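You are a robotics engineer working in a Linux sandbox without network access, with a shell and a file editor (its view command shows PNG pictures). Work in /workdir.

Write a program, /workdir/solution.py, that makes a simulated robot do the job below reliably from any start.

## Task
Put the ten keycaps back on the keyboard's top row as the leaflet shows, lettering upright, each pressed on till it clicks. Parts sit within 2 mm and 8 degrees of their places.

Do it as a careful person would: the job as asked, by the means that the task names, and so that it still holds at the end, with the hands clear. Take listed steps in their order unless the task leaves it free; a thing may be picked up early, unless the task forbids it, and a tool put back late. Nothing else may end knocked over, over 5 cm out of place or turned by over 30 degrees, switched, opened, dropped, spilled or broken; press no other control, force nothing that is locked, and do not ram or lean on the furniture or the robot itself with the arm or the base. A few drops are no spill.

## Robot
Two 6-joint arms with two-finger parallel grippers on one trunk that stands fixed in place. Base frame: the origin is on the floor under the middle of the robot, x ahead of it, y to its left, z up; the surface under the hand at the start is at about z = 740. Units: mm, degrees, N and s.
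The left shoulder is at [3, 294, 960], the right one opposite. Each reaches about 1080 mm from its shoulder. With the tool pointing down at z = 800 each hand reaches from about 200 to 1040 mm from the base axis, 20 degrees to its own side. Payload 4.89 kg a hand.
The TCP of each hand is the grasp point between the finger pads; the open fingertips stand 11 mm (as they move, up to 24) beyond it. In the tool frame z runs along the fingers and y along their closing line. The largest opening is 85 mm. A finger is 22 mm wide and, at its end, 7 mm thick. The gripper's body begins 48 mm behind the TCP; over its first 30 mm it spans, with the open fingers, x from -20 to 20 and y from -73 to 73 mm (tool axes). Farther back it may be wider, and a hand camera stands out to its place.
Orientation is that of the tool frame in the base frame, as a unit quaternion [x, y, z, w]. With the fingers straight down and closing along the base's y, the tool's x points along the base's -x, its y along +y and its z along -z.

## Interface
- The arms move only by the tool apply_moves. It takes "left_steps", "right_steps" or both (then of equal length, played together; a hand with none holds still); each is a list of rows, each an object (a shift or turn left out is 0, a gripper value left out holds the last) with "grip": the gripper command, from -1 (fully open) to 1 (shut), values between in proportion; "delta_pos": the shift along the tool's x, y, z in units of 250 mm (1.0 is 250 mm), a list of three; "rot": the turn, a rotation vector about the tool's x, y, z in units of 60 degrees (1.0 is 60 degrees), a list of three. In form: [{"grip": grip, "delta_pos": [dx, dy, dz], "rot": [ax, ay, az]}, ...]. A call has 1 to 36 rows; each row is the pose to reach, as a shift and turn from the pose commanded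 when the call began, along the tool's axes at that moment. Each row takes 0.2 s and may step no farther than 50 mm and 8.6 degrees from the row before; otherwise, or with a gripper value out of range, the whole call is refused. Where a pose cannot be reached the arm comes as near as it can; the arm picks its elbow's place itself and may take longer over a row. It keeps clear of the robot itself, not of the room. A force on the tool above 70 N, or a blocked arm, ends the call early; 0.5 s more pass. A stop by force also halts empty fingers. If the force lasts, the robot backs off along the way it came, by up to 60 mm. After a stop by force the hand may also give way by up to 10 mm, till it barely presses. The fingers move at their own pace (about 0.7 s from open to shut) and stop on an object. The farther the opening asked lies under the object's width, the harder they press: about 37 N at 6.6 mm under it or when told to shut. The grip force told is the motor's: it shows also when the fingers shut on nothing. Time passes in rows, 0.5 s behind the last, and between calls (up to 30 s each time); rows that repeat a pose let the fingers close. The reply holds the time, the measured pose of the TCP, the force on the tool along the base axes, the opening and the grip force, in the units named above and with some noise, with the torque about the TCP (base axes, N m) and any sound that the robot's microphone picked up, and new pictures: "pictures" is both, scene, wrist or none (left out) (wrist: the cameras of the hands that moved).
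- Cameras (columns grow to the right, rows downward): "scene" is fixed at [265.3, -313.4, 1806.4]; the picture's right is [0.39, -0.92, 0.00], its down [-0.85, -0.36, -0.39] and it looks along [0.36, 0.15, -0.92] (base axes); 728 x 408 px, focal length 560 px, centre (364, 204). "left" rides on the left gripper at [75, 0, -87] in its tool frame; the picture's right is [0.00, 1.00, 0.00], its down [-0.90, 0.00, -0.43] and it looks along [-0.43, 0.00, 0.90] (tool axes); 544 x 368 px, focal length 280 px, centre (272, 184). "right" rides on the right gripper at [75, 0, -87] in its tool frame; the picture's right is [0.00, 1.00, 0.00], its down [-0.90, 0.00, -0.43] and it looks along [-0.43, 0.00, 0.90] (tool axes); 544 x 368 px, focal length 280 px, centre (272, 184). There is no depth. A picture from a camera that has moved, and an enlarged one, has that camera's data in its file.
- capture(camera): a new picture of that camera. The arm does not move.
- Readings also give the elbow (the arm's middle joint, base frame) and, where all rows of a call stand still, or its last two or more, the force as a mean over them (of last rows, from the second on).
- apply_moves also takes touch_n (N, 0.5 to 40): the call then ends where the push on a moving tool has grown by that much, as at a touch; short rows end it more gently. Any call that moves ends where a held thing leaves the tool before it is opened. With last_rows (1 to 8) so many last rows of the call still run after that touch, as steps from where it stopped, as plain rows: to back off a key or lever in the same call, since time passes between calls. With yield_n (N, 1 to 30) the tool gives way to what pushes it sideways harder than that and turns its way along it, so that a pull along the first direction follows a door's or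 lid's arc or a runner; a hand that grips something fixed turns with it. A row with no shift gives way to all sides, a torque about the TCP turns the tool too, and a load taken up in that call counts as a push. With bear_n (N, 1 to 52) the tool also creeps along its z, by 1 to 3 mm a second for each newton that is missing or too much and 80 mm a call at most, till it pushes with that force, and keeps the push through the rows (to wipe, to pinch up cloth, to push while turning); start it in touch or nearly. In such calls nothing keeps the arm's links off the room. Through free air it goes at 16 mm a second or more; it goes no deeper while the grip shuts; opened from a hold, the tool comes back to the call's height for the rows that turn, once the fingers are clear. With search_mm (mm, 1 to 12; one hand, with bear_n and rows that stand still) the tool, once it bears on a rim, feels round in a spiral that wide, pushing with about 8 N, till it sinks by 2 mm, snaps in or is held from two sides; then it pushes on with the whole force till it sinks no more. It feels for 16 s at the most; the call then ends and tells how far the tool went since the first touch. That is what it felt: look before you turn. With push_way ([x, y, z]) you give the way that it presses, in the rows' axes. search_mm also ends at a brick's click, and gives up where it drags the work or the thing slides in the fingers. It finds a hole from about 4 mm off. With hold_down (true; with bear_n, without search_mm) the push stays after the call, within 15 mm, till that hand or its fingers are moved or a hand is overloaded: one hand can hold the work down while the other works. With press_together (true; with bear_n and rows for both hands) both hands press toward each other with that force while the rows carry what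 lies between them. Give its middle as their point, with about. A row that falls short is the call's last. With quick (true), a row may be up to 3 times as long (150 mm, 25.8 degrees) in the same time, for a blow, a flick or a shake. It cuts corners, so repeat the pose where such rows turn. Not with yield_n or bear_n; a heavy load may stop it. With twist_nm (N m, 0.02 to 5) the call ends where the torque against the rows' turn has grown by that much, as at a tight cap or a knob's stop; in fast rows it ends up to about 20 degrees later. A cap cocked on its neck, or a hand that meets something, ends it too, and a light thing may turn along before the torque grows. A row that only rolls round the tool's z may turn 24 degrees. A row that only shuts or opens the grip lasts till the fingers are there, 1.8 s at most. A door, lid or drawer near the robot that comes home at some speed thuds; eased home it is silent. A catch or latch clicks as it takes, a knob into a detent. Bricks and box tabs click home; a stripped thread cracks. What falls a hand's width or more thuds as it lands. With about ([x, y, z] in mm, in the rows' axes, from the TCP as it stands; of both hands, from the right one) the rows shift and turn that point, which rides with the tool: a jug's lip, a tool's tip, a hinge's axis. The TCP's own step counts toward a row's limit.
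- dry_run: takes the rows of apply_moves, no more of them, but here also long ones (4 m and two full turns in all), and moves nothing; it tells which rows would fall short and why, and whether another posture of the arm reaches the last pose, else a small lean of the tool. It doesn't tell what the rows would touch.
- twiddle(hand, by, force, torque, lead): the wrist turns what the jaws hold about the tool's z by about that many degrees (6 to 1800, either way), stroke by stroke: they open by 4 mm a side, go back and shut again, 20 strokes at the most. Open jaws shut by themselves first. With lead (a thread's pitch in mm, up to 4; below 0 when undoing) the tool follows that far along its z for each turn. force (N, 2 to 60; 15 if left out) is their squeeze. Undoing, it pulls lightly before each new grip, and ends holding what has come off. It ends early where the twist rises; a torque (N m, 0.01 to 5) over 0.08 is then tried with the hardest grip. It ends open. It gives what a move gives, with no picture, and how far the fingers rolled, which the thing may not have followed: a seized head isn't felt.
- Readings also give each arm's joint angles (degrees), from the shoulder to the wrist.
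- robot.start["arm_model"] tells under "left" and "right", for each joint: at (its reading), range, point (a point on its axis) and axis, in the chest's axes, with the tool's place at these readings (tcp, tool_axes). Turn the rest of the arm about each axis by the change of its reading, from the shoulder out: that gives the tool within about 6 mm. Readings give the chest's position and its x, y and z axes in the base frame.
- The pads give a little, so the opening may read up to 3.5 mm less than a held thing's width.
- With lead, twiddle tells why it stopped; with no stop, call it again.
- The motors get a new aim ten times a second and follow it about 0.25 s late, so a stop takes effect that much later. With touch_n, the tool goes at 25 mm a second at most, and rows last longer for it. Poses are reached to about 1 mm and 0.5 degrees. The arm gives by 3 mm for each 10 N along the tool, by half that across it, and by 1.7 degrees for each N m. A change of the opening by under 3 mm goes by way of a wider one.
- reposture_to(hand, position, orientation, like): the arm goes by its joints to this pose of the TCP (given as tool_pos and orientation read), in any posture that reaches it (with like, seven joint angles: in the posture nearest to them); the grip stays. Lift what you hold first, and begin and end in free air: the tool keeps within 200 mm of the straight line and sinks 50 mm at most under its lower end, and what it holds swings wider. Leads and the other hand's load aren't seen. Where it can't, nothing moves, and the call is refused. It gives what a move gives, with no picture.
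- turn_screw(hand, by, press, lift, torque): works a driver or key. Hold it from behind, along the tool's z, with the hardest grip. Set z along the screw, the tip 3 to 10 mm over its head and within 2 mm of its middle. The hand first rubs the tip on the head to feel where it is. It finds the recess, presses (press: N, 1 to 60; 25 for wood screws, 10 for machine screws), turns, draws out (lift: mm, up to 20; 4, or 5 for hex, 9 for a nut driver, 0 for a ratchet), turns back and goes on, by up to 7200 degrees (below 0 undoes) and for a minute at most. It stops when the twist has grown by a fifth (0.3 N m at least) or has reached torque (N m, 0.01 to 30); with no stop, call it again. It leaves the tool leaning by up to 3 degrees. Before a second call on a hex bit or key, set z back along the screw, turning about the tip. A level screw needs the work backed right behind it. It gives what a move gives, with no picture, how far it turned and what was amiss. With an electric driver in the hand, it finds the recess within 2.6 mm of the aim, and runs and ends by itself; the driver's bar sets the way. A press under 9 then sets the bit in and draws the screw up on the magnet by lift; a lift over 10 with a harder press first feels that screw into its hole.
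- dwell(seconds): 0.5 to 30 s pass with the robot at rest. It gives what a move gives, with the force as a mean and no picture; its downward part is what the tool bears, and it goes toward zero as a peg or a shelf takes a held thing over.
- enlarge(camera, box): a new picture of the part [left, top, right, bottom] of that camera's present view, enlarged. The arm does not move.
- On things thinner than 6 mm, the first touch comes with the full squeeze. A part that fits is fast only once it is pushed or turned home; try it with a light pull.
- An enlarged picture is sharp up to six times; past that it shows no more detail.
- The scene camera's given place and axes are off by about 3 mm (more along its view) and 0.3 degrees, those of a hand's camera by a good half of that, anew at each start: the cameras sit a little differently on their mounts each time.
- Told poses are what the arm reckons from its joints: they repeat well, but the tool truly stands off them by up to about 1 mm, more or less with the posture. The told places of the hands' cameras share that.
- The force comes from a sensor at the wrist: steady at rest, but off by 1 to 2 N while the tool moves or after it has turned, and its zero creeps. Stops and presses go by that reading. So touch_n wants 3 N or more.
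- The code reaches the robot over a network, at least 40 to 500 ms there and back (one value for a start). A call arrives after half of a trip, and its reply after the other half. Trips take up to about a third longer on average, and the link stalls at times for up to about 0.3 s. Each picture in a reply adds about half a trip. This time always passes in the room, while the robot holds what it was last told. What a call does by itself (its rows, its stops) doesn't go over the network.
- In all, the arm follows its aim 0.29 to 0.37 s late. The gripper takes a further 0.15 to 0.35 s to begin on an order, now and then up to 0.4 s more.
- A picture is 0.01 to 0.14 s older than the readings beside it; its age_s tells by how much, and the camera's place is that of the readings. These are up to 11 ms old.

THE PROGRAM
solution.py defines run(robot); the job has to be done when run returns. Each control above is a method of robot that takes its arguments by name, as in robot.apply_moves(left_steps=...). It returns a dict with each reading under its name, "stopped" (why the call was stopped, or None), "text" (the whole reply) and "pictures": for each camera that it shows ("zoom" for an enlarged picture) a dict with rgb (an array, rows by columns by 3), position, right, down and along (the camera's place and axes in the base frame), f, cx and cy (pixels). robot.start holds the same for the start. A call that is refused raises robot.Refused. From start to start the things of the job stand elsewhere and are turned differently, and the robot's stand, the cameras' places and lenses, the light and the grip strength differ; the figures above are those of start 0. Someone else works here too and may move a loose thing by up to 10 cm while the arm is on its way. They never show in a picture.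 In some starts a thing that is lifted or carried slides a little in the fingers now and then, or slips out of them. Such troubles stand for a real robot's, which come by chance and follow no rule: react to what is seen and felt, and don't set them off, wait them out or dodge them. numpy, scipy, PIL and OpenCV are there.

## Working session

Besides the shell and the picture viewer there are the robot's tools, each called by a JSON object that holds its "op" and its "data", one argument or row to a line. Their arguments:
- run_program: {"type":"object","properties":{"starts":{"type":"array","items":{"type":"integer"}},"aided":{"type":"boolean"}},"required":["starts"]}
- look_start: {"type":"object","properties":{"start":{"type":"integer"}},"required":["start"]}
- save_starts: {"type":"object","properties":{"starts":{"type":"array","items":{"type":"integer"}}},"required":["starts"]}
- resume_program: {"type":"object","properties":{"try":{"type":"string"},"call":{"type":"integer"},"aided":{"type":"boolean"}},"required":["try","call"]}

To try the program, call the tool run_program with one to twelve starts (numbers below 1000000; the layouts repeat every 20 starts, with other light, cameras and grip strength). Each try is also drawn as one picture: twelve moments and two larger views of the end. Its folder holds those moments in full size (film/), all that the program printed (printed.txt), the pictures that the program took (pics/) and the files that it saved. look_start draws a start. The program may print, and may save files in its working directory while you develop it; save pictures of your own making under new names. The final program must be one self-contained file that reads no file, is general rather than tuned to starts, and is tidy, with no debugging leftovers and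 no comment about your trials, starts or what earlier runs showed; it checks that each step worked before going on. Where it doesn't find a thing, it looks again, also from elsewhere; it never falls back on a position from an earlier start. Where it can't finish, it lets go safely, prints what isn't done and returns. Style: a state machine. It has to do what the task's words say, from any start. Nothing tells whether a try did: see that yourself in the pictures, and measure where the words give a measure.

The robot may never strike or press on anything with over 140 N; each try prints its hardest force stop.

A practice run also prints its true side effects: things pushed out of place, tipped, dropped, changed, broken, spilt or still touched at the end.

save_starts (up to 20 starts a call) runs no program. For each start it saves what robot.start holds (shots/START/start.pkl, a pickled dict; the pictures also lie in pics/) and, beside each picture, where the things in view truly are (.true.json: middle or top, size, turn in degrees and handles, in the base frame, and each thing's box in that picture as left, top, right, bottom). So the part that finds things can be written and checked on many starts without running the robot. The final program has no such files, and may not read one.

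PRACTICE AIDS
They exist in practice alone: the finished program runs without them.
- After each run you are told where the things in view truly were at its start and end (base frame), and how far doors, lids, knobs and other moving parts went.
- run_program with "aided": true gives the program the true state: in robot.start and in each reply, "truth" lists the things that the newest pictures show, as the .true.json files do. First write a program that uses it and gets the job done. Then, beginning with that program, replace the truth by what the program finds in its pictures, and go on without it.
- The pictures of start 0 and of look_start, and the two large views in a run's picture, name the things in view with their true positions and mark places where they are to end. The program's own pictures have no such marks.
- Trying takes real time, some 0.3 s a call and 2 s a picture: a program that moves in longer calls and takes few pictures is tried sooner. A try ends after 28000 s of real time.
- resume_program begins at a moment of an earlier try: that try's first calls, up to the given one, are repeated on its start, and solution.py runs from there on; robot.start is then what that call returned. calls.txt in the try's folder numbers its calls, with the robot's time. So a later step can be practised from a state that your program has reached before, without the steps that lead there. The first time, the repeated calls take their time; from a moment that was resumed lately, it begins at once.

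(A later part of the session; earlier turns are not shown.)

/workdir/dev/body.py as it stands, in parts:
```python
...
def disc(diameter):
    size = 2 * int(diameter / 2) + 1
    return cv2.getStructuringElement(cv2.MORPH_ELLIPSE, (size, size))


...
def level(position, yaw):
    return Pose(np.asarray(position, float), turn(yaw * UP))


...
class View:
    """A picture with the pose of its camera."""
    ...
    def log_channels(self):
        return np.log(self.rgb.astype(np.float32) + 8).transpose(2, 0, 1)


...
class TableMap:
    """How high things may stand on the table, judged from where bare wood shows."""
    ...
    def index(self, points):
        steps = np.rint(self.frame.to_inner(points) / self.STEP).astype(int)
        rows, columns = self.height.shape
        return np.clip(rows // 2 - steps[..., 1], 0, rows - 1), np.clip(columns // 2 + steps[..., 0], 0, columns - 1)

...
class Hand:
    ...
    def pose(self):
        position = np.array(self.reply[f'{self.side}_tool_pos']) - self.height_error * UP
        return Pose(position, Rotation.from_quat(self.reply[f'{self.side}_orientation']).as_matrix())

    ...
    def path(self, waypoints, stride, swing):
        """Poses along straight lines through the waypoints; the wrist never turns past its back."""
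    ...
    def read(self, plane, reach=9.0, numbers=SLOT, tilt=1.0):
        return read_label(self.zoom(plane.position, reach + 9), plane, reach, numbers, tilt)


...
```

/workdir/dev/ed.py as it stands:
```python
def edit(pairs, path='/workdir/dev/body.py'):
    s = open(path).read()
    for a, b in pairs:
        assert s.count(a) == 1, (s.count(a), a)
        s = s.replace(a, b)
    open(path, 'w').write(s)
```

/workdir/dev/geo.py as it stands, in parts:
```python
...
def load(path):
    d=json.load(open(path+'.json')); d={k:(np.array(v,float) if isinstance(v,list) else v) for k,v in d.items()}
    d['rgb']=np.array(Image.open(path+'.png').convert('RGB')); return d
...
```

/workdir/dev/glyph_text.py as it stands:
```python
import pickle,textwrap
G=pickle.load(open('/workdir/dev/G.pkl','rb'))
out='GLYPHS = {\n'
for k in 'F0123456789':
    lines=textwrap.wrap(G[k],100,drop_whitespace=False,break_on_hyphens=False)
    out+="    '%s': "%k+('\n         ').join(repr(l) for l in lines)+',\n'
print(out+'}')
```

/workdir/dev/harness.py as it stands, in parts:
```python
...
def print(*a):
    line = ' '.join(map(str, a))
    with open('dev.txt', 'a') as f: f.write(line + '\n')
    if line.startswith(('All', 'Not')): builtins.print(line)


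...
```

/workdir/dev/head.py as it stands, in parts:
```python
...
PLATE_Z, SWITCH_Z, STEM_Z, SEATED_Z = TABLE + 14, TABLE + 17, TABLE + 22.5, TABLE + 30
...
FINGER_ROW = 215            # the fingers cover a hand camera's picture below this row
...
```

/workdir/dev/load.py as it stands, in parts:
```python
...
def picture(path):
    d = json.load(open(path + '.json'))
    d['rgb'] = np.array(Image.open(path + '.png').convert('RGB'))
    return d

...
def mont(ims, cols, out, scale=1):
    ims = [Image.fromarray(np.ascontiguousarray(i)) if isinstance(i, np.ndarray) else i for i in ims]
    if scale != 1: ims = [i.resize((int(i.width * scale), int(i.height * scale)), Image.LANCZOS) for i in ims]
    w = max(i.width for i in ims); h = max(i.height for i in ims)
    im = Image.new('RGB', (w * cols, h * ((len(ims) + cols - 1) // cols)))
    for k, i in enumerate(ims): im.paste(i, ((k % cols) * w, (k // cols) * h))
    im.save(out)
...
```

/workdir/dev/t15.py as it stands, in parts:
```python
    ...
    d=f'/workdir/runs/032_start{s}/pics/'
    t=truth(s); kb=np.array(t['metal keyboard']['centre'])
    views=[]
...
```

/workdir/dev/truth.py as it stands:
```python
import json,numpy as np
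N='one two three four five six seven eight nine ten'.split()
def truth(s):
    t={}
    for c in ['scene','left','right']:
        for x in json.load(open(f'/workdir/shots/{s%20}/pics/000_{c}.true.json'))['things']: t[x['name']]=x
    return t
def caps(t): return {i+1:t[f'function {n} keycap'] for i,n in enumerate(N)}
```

```bash
cd /workdir && for s in 14 9; do echo "=== $s"; awk '/INJECT/{on=1} on' runs/033_start$s/dev.txt | grep -v "blob\|skim\|held\|neighbour" | cut -c1-210 | grep -n "" | awk -F: '/INJECT/ || 1' > v/log$s.txt; grep INJECT v/log$s.txt; n=$(grep -m1 "interrupted" v/log$s.txt | cut -d: -f1); sed -n "$((n-12)),$((n+36))p" v/log$s.txt; grep -c interrupted v/log$s.txt; done
```

```text
=== 14
1:INJECT 10 (335, 262) tip [ 893. -399.  834.]
9:INJECT 9 (165, 270) tip [ 901. -230.  825.]
17:INJECT 8 (400, 212) tip [ 844. -465.  767.]
23:INJECT skip 7
30:INJECT trouble stopped in row 6 (right hand): the arm was blocked (forearm on something outside); the commanded pose is now the measured one
37:INJECT 5 (60, -312) tip [ 319. -125.  741.]
42:DEV CHOOSE 10 right t None call 198
43:DEV SEARCH 10 right t None call 198
44:DEV CHOOSE 10 right t None call 214
45:DEV   grasps [(-6, 0, 2.5), (-96, 0, 2.8), (-6, 0, 3.5), (84, 0, 3.8), (-96, 0, 3.8), (-6, 0, 4.1)]
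46:DEV APPROACH 10 right t None call 215
47:DEV   cap (8, array([ 847.2, -473.5,  749.5]), -5.6, 1.7, 0.997, 18.0, array([ -1.4,  -1.6,  -8.5,  -1.7,   0.9, -89.6]))
48:DEV CHOOSE 10 right t None call 219
49:DEV SEARCH 10 right t None call 219
50:DEV CHOOSE 10 right t None call 235
51:DEV   grasps [(70, 0, 3.7), (70, 0, 4.3), (70, 0, 6.1), (-20, 0, 7.6), (0, 0, 8.8), (0, 0, 9.4)]
52:DEV APPROACH 10 right t None call 236
53:DEV    right 378.8 [ 912.8 -200.   889. ] [0.1, 0.0, -0.1] 22.4 stopped in row 9 (right hand): the force on the tool changed by as much as was asked; the commanded pose now lies on the row's line, as far along 
54:APPROACH was interrupted: stopped in row 9 (right hand): the force on the tool changed by as much as was asked; the commanded pose now lies on the row's line, as far along as the tool got
55:DEV RECOVER 10 right t 378.8 call 239
56:DEV CHOOSE 10 right t 382.6 call 242
57:DEV   grasps [(-20, 0, 6.0), (-20, 0, 7.6), (0, 0, 7.8), (70, 0, 8.3), (0, 0, 8.8), (0, 0, 9.4)]
58:DEV APPROACH 10 right t None call 243
59:DEV    right 389.7 [ 912.3 -200.6  880.3] [0.3, -0.1, -0.1] 22.4 stopped in row 11 (right hand): the force on the tool changed by as much as was asked; the commanded pose now lies on the row's line, as far alon
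60:APPROACH was interrupted: stopped in row 11 (right hand): the force on the tool changed by as much as was asked; the commanded pose now lies on the row's line, as far along as the tool got
61:DEV RECOVER 10 right t 389.7 call 245
62:DEV CHOOSE 10 right t 393.5 call 248
63:DEV   grasps [(70, 0, 7.7), (70, 0, 8.2), (0, 0, 8.8), (0, 0, 9.4), (-20, 0, 10.0), (-20, 0, 10.3)]
64:DEV APPROACH 10 right t None call 249
65:DEV    right 401.4 [ 912.5 -200.2  860.4] [0.0, 0.0, -0.1] 22.4 stopped in row 15 (right hand): the force on the tool changed by as much as was asked; the commanded pose now lies on the row's line, as far along
66:APPROACH was interrupted: stopped in row 15 (right hand): the force on the tool changed by as much as was asked; the commanded pose now lies on the row's line, as far along as the tool got
67:DEV RECOVER 10 right t 401.4 call 251
68:DEV CHOOSE 10 right t 405.1 call 254
69:DEV   grasps [(0, 0, 7.8), (0, 0, 8.8), (0, 0, 9.4), (-20, 0, 10.3), (70, 0, 11.7), (70, 0, 12.3)]
70:DEV APPROACH 10 right t None call 255
71:DEV    right 413.6 [ 912.8 -200.   851.4] [-0.1, -0.1, -0.4] 22.4 stopped in row 17 (right hand): the force on the tool changed by as much as was asked; the commanded pose now lies on the row's line, as far alo
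72:APPROACH was interrupted: stopped in row 17 (right hand): the force on the tool changed by as much as was asked; the commanded pose now lies on the row's line, as far along as the tool got
73:DEV RECOVER 10 right t 413.6 call 257
74:DEV CHOOSE 10 right t 417.2 call 260
75:DEV   grasps [(-20, 0, 10.0), (-20, 0, 11.6), (0, 0, 11.8), (70, 0, 12.3), (0, 0, 12.8), (0, 0, 13.4)]
76:DEV APPROACH 10 right t None call 261
77:DEV    right 426.0 [ 913.  -200.2  844.8] [-0.2, -0.2, -0.1] 22.4 stopped in row 18 (right hand): the force on the tool changed by as much as was asked; the commanded pose now lies on the row's line, as far alo
78:APPROACH was interrupted: stopped in row 18 (right hand): the force on the tool changed by as much as was asked; the commanded pose now lies on the row's line, as far along as the tool got
79:DEV RECOVER 10 right t 426.0 call 263
80:DEV CHOOSE 10 right t 429.8 call 266
81:DEV   grasps [(70, 0, 11.7), (70, 0, 12.2), (90, 0, 12.5), (0, 0, 12.8), (0, 0, 13.4), (-20, 0, 14.0)]
82:DEV APPROACH 10 right t None call 267
83:DEV   cap (None, array([ 907.3, -278. ,  758. ]), 164.0, 0.0, 0.999, 10.0, array([3.3, 4.2, 0. , 0. , 0. , 4. ]))
84:DEV   grasps [(90, 0, 9.9), (90, 0, 10.9), (74, 0, 11.5), (0, 0, 12.2), (74, 0, 12.3), (90, 0, 12.6)]
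85:DEV GRASP 10 right t None call 271
86:DEV   depth 16.2 tip [ 907.  -277.   741.9] 90 0 [0.1, 0.3, -0.6]
87:DEV   gap 18.7 32.1 [0.1, 0.2, -0.6]
88:DEV SET_DOWN 10 right t 461.0 call 278
89:DEV    right 477.6 [481.  -64.1 766.4] [-0.2, 0.2, 0.3] 18.7 stopped in row 21 (right hand): the force on the tool changed by as much as was asked; the commanded pose now lies on the row's line, as far along as
90:DEV CHOOSE 10 right t 481.1 call 285
31
=== 9
1:INJECT 10 (350, 235) tip [ 815. -367.  790.]
9:INJECT 9 (-215, 290) tip [870. 200. 879.]
18:INJECT 8 (300, 310) tip [ 891. -316.  885.]
26:INJECT 7 (-400, 195) tip [776. 384. 741.]
28:INJECT skip (reach) 5
27:DEV   grasps [(14, 0, 1.2), (14, 0, 2.2), (14, 0, 2.8), (104, 0, 4.0), (-76, 0, 4.9), (104, 0, 5.0)]
28:INJECT skip (reach) 5
29:DEV CHOOSE None left t None call 174
30:DEV   grasps [(0, 0, 0.0), (0, 0, 1.0), (0, 0, 2.6), (-90, 0, 2.8), (90, 0, 3.8), (-90, 0, 3.8)]
31:DEV APPROACH 10 right t None call 176
32:DEV   cap None
33:DEV CHOOSE 10 right t None call 178
34:DEV SEARCH 10 right t None call 178
35:DEV CHOOSE 10 right t None call 185
36:DEV   grasps [(28, 0, 0.6), (28, 0, 2.1), (118, 0, 3.3), (-62, 0, 4.1), (118, 0, 4.3), (28, 0, 4.7)]
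37:DEV APPROACH 10 right t None call 186
38:DEV    right 323.2 [ 811.  -372.3  853.8] [0.1, 0.8, 0.5] 22.4 stopped in row 16 (right hand): the force on the tool changed by as much as was asked; the commanded pose now lies on the row's line, as far along 
39:APPROACH was interrupted: stopped in row 16 (right hand): the force on the tool changed by as much as was asked; the commanded pose now lies on the row's line, as far along as the tool got
40:DEV RECOVER 10 right t 323.2 call 188
41:DEV CHOOSE 10 right t 327.4 call 191
42:DEV   grasps [(-62, 0, 3.1), (-62, 0, 4.1), (118, 0, 4.3), (28, 0, 4.6), (-62, 0, 4.7), (118, 0, 4.9)]
43:DEV APPROACH 10 right t None call 192
44:DEV   cap (10, array([ 816.7, -369.6,  749.8]), 28.2, 0.5, 0.996, 18.0, array([ 1.5, -0.9,  1.1,  0.4, -0.5,  0. ]))
45:DEV   grasps [(-62, 0, 2.9), (-62, 0, 3.9), (118, 0, 4.1), (28, 0, 4.3), (118, 0, 4.7), (28, 0, 4.7)]
46:DEV GRASP 10 right t None call 197
47:DEV    right 345.0 [ 816.7 -369.7  791.9] [-0.9, 0.4, 1.8] 22.4 stopped in row 8 (right hand): the force on the tool changed by as much as was asked; the commanded pose now lies on the row's line, as far along 
48:GRASP was interrupted: stopped in row 8 (right hand): the force on the tool changed by as much as was asked; the commanded pose now lies on the row's line, as far along as the tool got
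49:DEV RECOVER 10 right t 345.0 call 199
50:DEV CHOOSE 10 right t 349.4 call 202
51:DEV   grasps [(28, 0, 4.3), (28, 0, 5.9), (118, 0, 7.1), (-62, 0, 7.9), (118, 0, 8.1), (-62, 0, 8.5)]
52:DEV APPROACH 10 right t None call 203
53:DEV    right 361.2 [ 812.7 -372.1  854.5] [-1.1, 0.8, 1.6] 22.4 stopped in row 16 (right hand): the force on the tool changed by as much as was asked; the commanded pose now lies on the row's line, as far along
54:APPROACH was interrupted: stopped in row 16 (right hand): the force on the tool changed by as much as was asked; the commanded pose now lies on the row's line, as far along as the tool got
55:DEV RECOVER 10 right t 361.2 call 206
56:DEV CHOOSE 10 right t 365.4 call 209
57:DEV   grasps [(-62, 0, 6.9), (-62, 0, 7.9), (118, 0, 8.1), (28, 0, 8.3), (118, 0, 8.7), (28, 0, 8.7)]
58:DEV APPROACH 10 right t None call 210
59:DEV   cap (10, array([ 816.5, -369.6,  749.8]), 28.2, 0.5, 0.996, 18.0, array([-0.2,  0.1,  0. ,  0.1,  0. ,  0. ]))
60:DEV   grasps [(-62, 0, 6.9), (-62, 0, 7.9), (118, 0, 8.1), (28, 0, 8.3), (118, 0, 8.7), (-62, 0, 8.8)]
61:DEV GRASP 10 right t None call 216
62:DEV    right 385.0 [ 816.6 -369.8  791.9] [-0.3, -0.1, 1.2] 22.4 stopped in row 8 (right hand): the force on the tool changed by as much as was asked; the commanded pose now lies on the row's line, as far along
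63:GRASP was interrupted: stopped in row 8 (right hand): the force on the tool changed by as much as was asked; the commanded pose now lies on the row's line, as far along as the tool got
64:DEV RECOVER 10 right t 385.0 call 218
65:DEV CHOOSE 10 right t 389.4 call 221
66:DEV   grasps [(28, 0, 8.3), (28, 0, 10.0), (0, 0, 10.8), (118, 0, 11.1), (0, 0, 11.1), (90, 0, 11.7)]
67:DEV APPROACH 10 right t None call 222
68:DEV    right 401.0 [ 812.2 -372.4  854.6] [0.1, 0.3, 1.4] 22.4 stopped in row 15 (right hand): the force on the tool changed by as much as was asked; the commanded pose now lies on the row's line, as far along 
69:APPROACH was interrupted: stopped in row 15 (right hand): the force on the tool changed by as much as was asked; the commanded pose now lies on the row's line, as far along as the tool got
70:DEV RECOVER 10 right t 401.0 call 225
71:DEV CHOOSE 10 right t 405.3 call 228
72:DEV   grasps [(0, 0, 10.1), (-62, 0, 10.9), (0, 0, 11.1), (90, 0, 11.7), (-62, 0, 11.9), (118, 0, 12.1)]
73:DEV APPROACH 10 right t None call 229
74:DEV   cap (10, array([ 817. , -369.8,  749.3]), 28.0, 0.3, 0.997, 18.0, array([ 0.4, -0.4, -0.5, -0.6,  0.6, -0.2]))
75:DEV   grasps [(0, 0, 10.2), (-62, 0, 10.7), (118, 0, 10.9), (-62, 0, 11.7), (118, 0, 11.9), (90, 0, 12.0)]
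31
```

View /workdir/runs/033_start9/film.png

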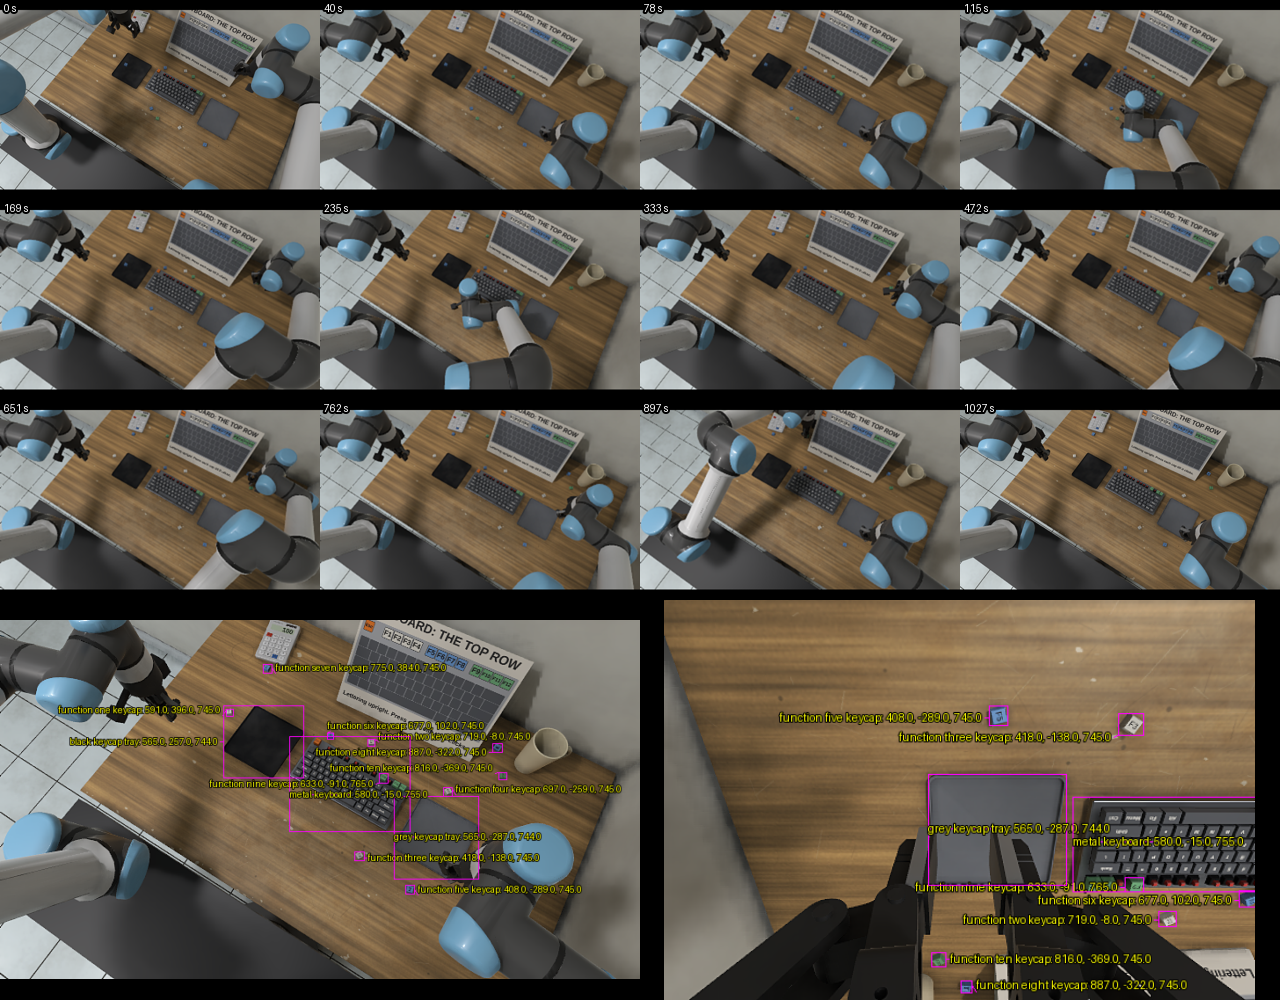

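```bash
cd /workdir && cat > dev/t16.py <<'EOF'
exec(open('/workdir/dev/load.py').read())
exec(open('/workdir/dev/truth.py').read())
def survey_views(run):
    d=f'/workdir/runs/{run}/pics/'; views=[]
    for f in sorted(glob.glob(d+'*.json')):
        b=os.path.basename(f)[:-5]; n=int(b.split('_')[0])
        if 'zoom' in b or 'scene' in b or n<40 or n>125: continue
        v=View(picture(f[:-5]),np.zeros(6))
        if v.pose.position[2]>1090: views.append(v)
    return views
RUNS=[f'029_start{s}' for s in range(200,210)]+[f'032_start{s}' for s in range(210,220)]
if __name__=='__main__':
    ims=[]
    for run in RUNS:
        v=survey_views(run)[-1]
        r,g,b=v.log_channels(); w=cv2.GaussianBlur(r-b,(0,0),0.8)
        usual=np.percentile(w[:FINGER_ROW],85)
        print(run, 'usual %.2f'%usual, 'pct', np.percentile(w[:FINGER_ROW],[1,3,5,10,50]).round(2), 'fingers', np.median(w[330:,100:200]).round(2))
        if len(ims)<24 and int(run[-3:]) in (200,203,206,207,210,213,214,216,217,219,211,218):
            ims+=[v.rgb[130:330,:300].copy(), cv2.applyColorMap(np.uint8(np.clip(w/usual*200,0,255))[130:330,:300],cv2.COLORMAP_TURBO)[...,::-1]]
    mont(ims,6,'/workdir/v/a.png')
EOF
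python3 dev/t16.py
```

```text
029_start200 usual 0.63 pct [-0.08 -0.07 -0.06 -0.06  0.57] fingers 0.1
029_start201 usual 0.61 pct [-0.12 -0.09 -0.08 -0.07  0.55] fingers 0.08
029_start202 usual 0.68 pct [-0.03 -0.02 -0.02 -0.01  0.62] fingers 0.15
029_start203 usual 0.58 pct [-0.18 -0.12 -0.12 -0.11  0.53] fingers 0.05
029_start204 usual 0.65 pct [-0.06 -0.05 -0.04 -0.04  0.58] fingers 0.12
029_start205 usual 0.46 pct [-0.32 -0.25 -0.24 -0.23  0.4 ] fingers -0.09
029_start206 usual 0.68 pct [-0.02 -0.02 -0.01 -0.01  0.61] fingers 0.16
029_start207 usual 0.69 pct [-0.01 -0.    0.    0.02  0.63] fingers 0.17
029_start208 usual 0.59 pct [-0.14 -0.11 -0.11 -0.1   0.53] fingers 0.06
029_start209 usual 0.64 pct [-0.06 -0.06 -0.05 -0.05  0.58] fingers 0.1
032_start210 usual 0.64 pct [-0.07 -0.06 -0.06 -0.06  0.57] fingers 0.11
032_start211 usual 0.51 pct [-0.22 -0.19 -0.18 -0.18  0.43] fingers -0.02
032_start212 usual 0.66 pct [-0.05 -0.04 -0.04 -0.03  0.6 ] fingers 0.14
032_start213 usual 0.50 pct [-0.26 -0.19 -0.17 -0.17  0.44] fingers -0.01
032_start214 usual 0.59 pct [-0.16 -0.11 -0.11 -0.1   0.53] fingers 0.06
032_start215 usual 0.65 pct [-0.04 -0.03 -0.03 -0.02  0.59] fingers 0.13
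032_start216 usual 0.64 pct [-0.08 -0.06 -0.06 -0.05  0.57] fingers 0.12
032_start217 usual 0.49 pct [-0.26 -0.21 -0.21 -0.2   0.44] fingers -0.05
032_start218 usual 0.55 pct [-0.16 -0.15 -0.14 -0.13  0.5 ] fingers 0.02
032_start219 usual 0.71 pct [0.01 0.01 0.01 0.02 0.65] fingers 0.19
```

View /workdir/v/a.png

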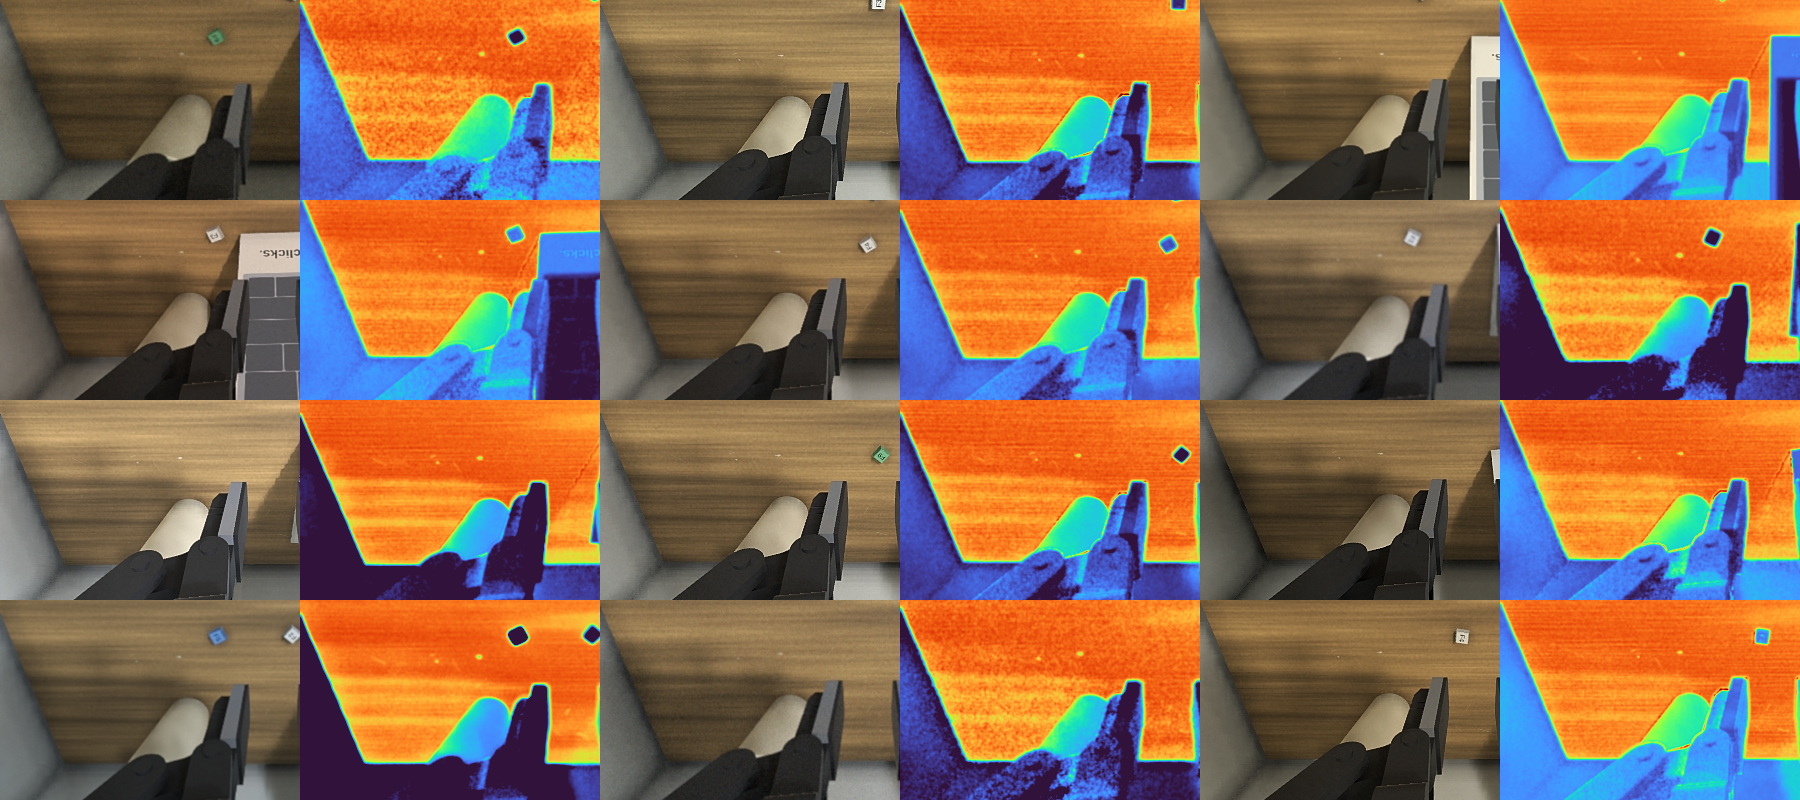

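```bash
cd /workdir && sed -n 17,41p v/log14.txt | cut -c1-220; grep -c "blocked" runs/0[23]*/dev.txt runs/0[23]*/printed.txt | grep -v ":0"
cat > dev/e_final4.py <<'EOF'
import sys; sys.path.insert(0,'/workdir/dev')
from ed import edit
edit([
("""    LEAFLET_SLOPE, LEAFLET_HEIGHT = 1.6, 265.0
""", """    LEAFLET_SLOPE, LEAFLET_HEIGHT = 1.6, 265.0
    MUG_HEIGHT = 135.0
"""),
("""        # Whatever stands well behind the keyboard is taken to rise as the leaflet does.
""", """        # What stands well behind the keyboard rises as the leaflet does; the smaller things there, as a mug.
"""),
("""self.TRAY_RIM, self.LEAFLET_HEIGHT)

""", """self.TRAY_RIM, self.LEAFLET_HEIGHT)
        _, things, boxes, _ = cv2.connectedComponentsWithStats(np.uint8(self.standing & (local[..., 1] < 330)))
        small = (things > 0) & (boxes[things, cv2.CC_STAT_WIDTH] < 250 / self.STEP)
        self.height = np.maximum(self.height, self.MUG_HEIGHT * cv2.dilate(np.uint8(small), disc(30 / self.STEP)))

"""),
("(warmth > 0.55 * usual)", "(warmth > usual - 0.2)"),
])
EOF
python3 dev/e_final4.py
cat > dev/t17.py <<'EOF'
__name__='x'
exec(open('/workdir/dev/t16.py').read())
ims=[]
for run in RUNS:
    s=int(run[-3:]); t=truth(s); kb=np.array(t['metal keyboard']['centre'])
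    row=level((kb[0]+52.4,kb[1]+95.25,SEATED_Z),-90)
    m=TableMap(row,survey_views(run))
    im=cv2.cvtColor(np.uint8(np.clip(np.sqrt(m.height)*13+40*(m.height>0),0,255)),cv2.COLOR_GRAY2RGB)
    for c in caps(t).values():
        r,cc=m.index(np.array(c['centre'])); cv2.circle(im,(int(cc),int(r)),4,(255,255,0),1)
    r,cc=m.index(kb+(301,-394,0)); cv2.circle(im,(int(cc),int(r)),21,(255,0,0),2)
    cv2.putText(im,str(s),(280,400),0,0.8,(0,255,0),2)
    ims.append(im)
mont(ims,4,'/workdir/v/a.png',0.7)
EOF
python3 dev/t17.py
```

```text
17:INJECT 8 (400, 212) tip [ 844. -465.  767.]
18:DEV   grasps [(54, 0, 6.8), (54, 0, 7.8), (-126, 0, 8.1), (54, 0, 8.4), (-126, 0, 8.7), (-36, 0, 9.5)]
19:DEV   cap (7, array([553.1, 255.1, 752.5]), 54.1, 0.9, 0.999, 18.0, array([ 1. ,  0.3,  0.5, -0.2, -0.1,  0. ]))
20:DEV   grasps [(54, 0, 6.3), (54, 0, 7.3), (-126, 0, 7.5), (54, 0, 7.9), (-126, 0, 8.1), (-36, 0, 9.0)]
21:DEV    left 247.1 [553.8 255.7 773. ] [0.1, 0.9, 0.8] 23.1 stopped in row 11 (left hand): the force on the tool changed by as much as was asked; the commanded pose now lies on the row's line, as far along as th
22:DEV   depth 2.9 tip [554.1 255.8 749.8] 54 1 [0.3, 0.3, 0.0]
23:INJECT skip 7
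24:DEV   grasps [(-70, 0, 2.8), (-70, 0, 3.4), (20, 0, 5.1), (-70, 0, 6.8), (-70, 0, 7.8), (-70, 0, 8.4)]
25:DEV   cap (6, array([602.6, 314.7, 752.1]), -70.4, 1.3, 0.994, 18.0, array([ 0. , -0.4, -0. ,  0.7, -1.5, -0.1]))
26:DEV   grasps [(-70, 0, 2.8), (-70, 0, 3.4), (20, 0, 5.5), (-70, 0, 6.8), (-70, 0, 7.8), (-70, 0, 8.4)]
27:DEV   depth 7.8 tip [605.  309.6 744.5] -70 0 [-0.4, -0.3, 0.7]
28:DEV   gap 17.2 32.4 [-0.3, -0.3, 0.3]
29:DEV    right 281.6 [ 642.1 -558.5  915.2] [-0.4, -0.2, 0.1] 17.2 stopped in row 6 (right hand): the arm was blocked (forearm on something outside); the commanded pose is now the measured one None
30:INJECT trouble stopped in row 6 (right hand): the arm was blocked (forearm on something outside); the commanded pose is now the measured one
31:DEV   grasps [(-16, 0, 0.5), (-16, 0, 1.8), (-16, 0, 2.8), (-106, 0, 3.4), (74, 0, 4.3), (-106, 0, 4.7)]
32:DEV   cap (5, array([ 743. , -237.7,  748.7]), -15.8, 1.1, 0.996, 18.0, array([ 0.3,  0.5,  0. , -0.4, -0.6, -0.2]))
33:DEV   grasps [(-16, 0, 0.4), (-16, 0, 1.7), (-16, 0, 2.9), (-106, 0, 3.6), (74, 0, 4.4), (-106, 0, 4.9)]
34:DEV   depth 8.1 tip [ 743.  -237.9  740.7] -16 0 [0.4, -0.3, 0.0]
35:DEV   gap 17.7 32.3 [0.3, -0.2, -0.1]
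36:DEV    right 318.2 [ 318.8 -124.6  765.2] [-0.1, -0.1, 0.1] 17.7 stopped in row 15 (right hand): the force on the tool changed by as much as was asked; the commanded pose now lies on the row's line, as far alon
37:INJECT 5 (60, -312) tip [ 319. -125.  741.]
38:DEV CHOOSE None right t 323.8 call 193
39:DEV   grasps [(0, 0, 0.0), (0, 0, 1.0), (0, 0, 2.6), (-90, 0, 2.8), (90, 0, 3.8), (-90, 0, 3.8)]
40:DEV APPROACH 10 right t None call 194
41:DEV   cap None
runs/033_start14/dev.txt:2
```

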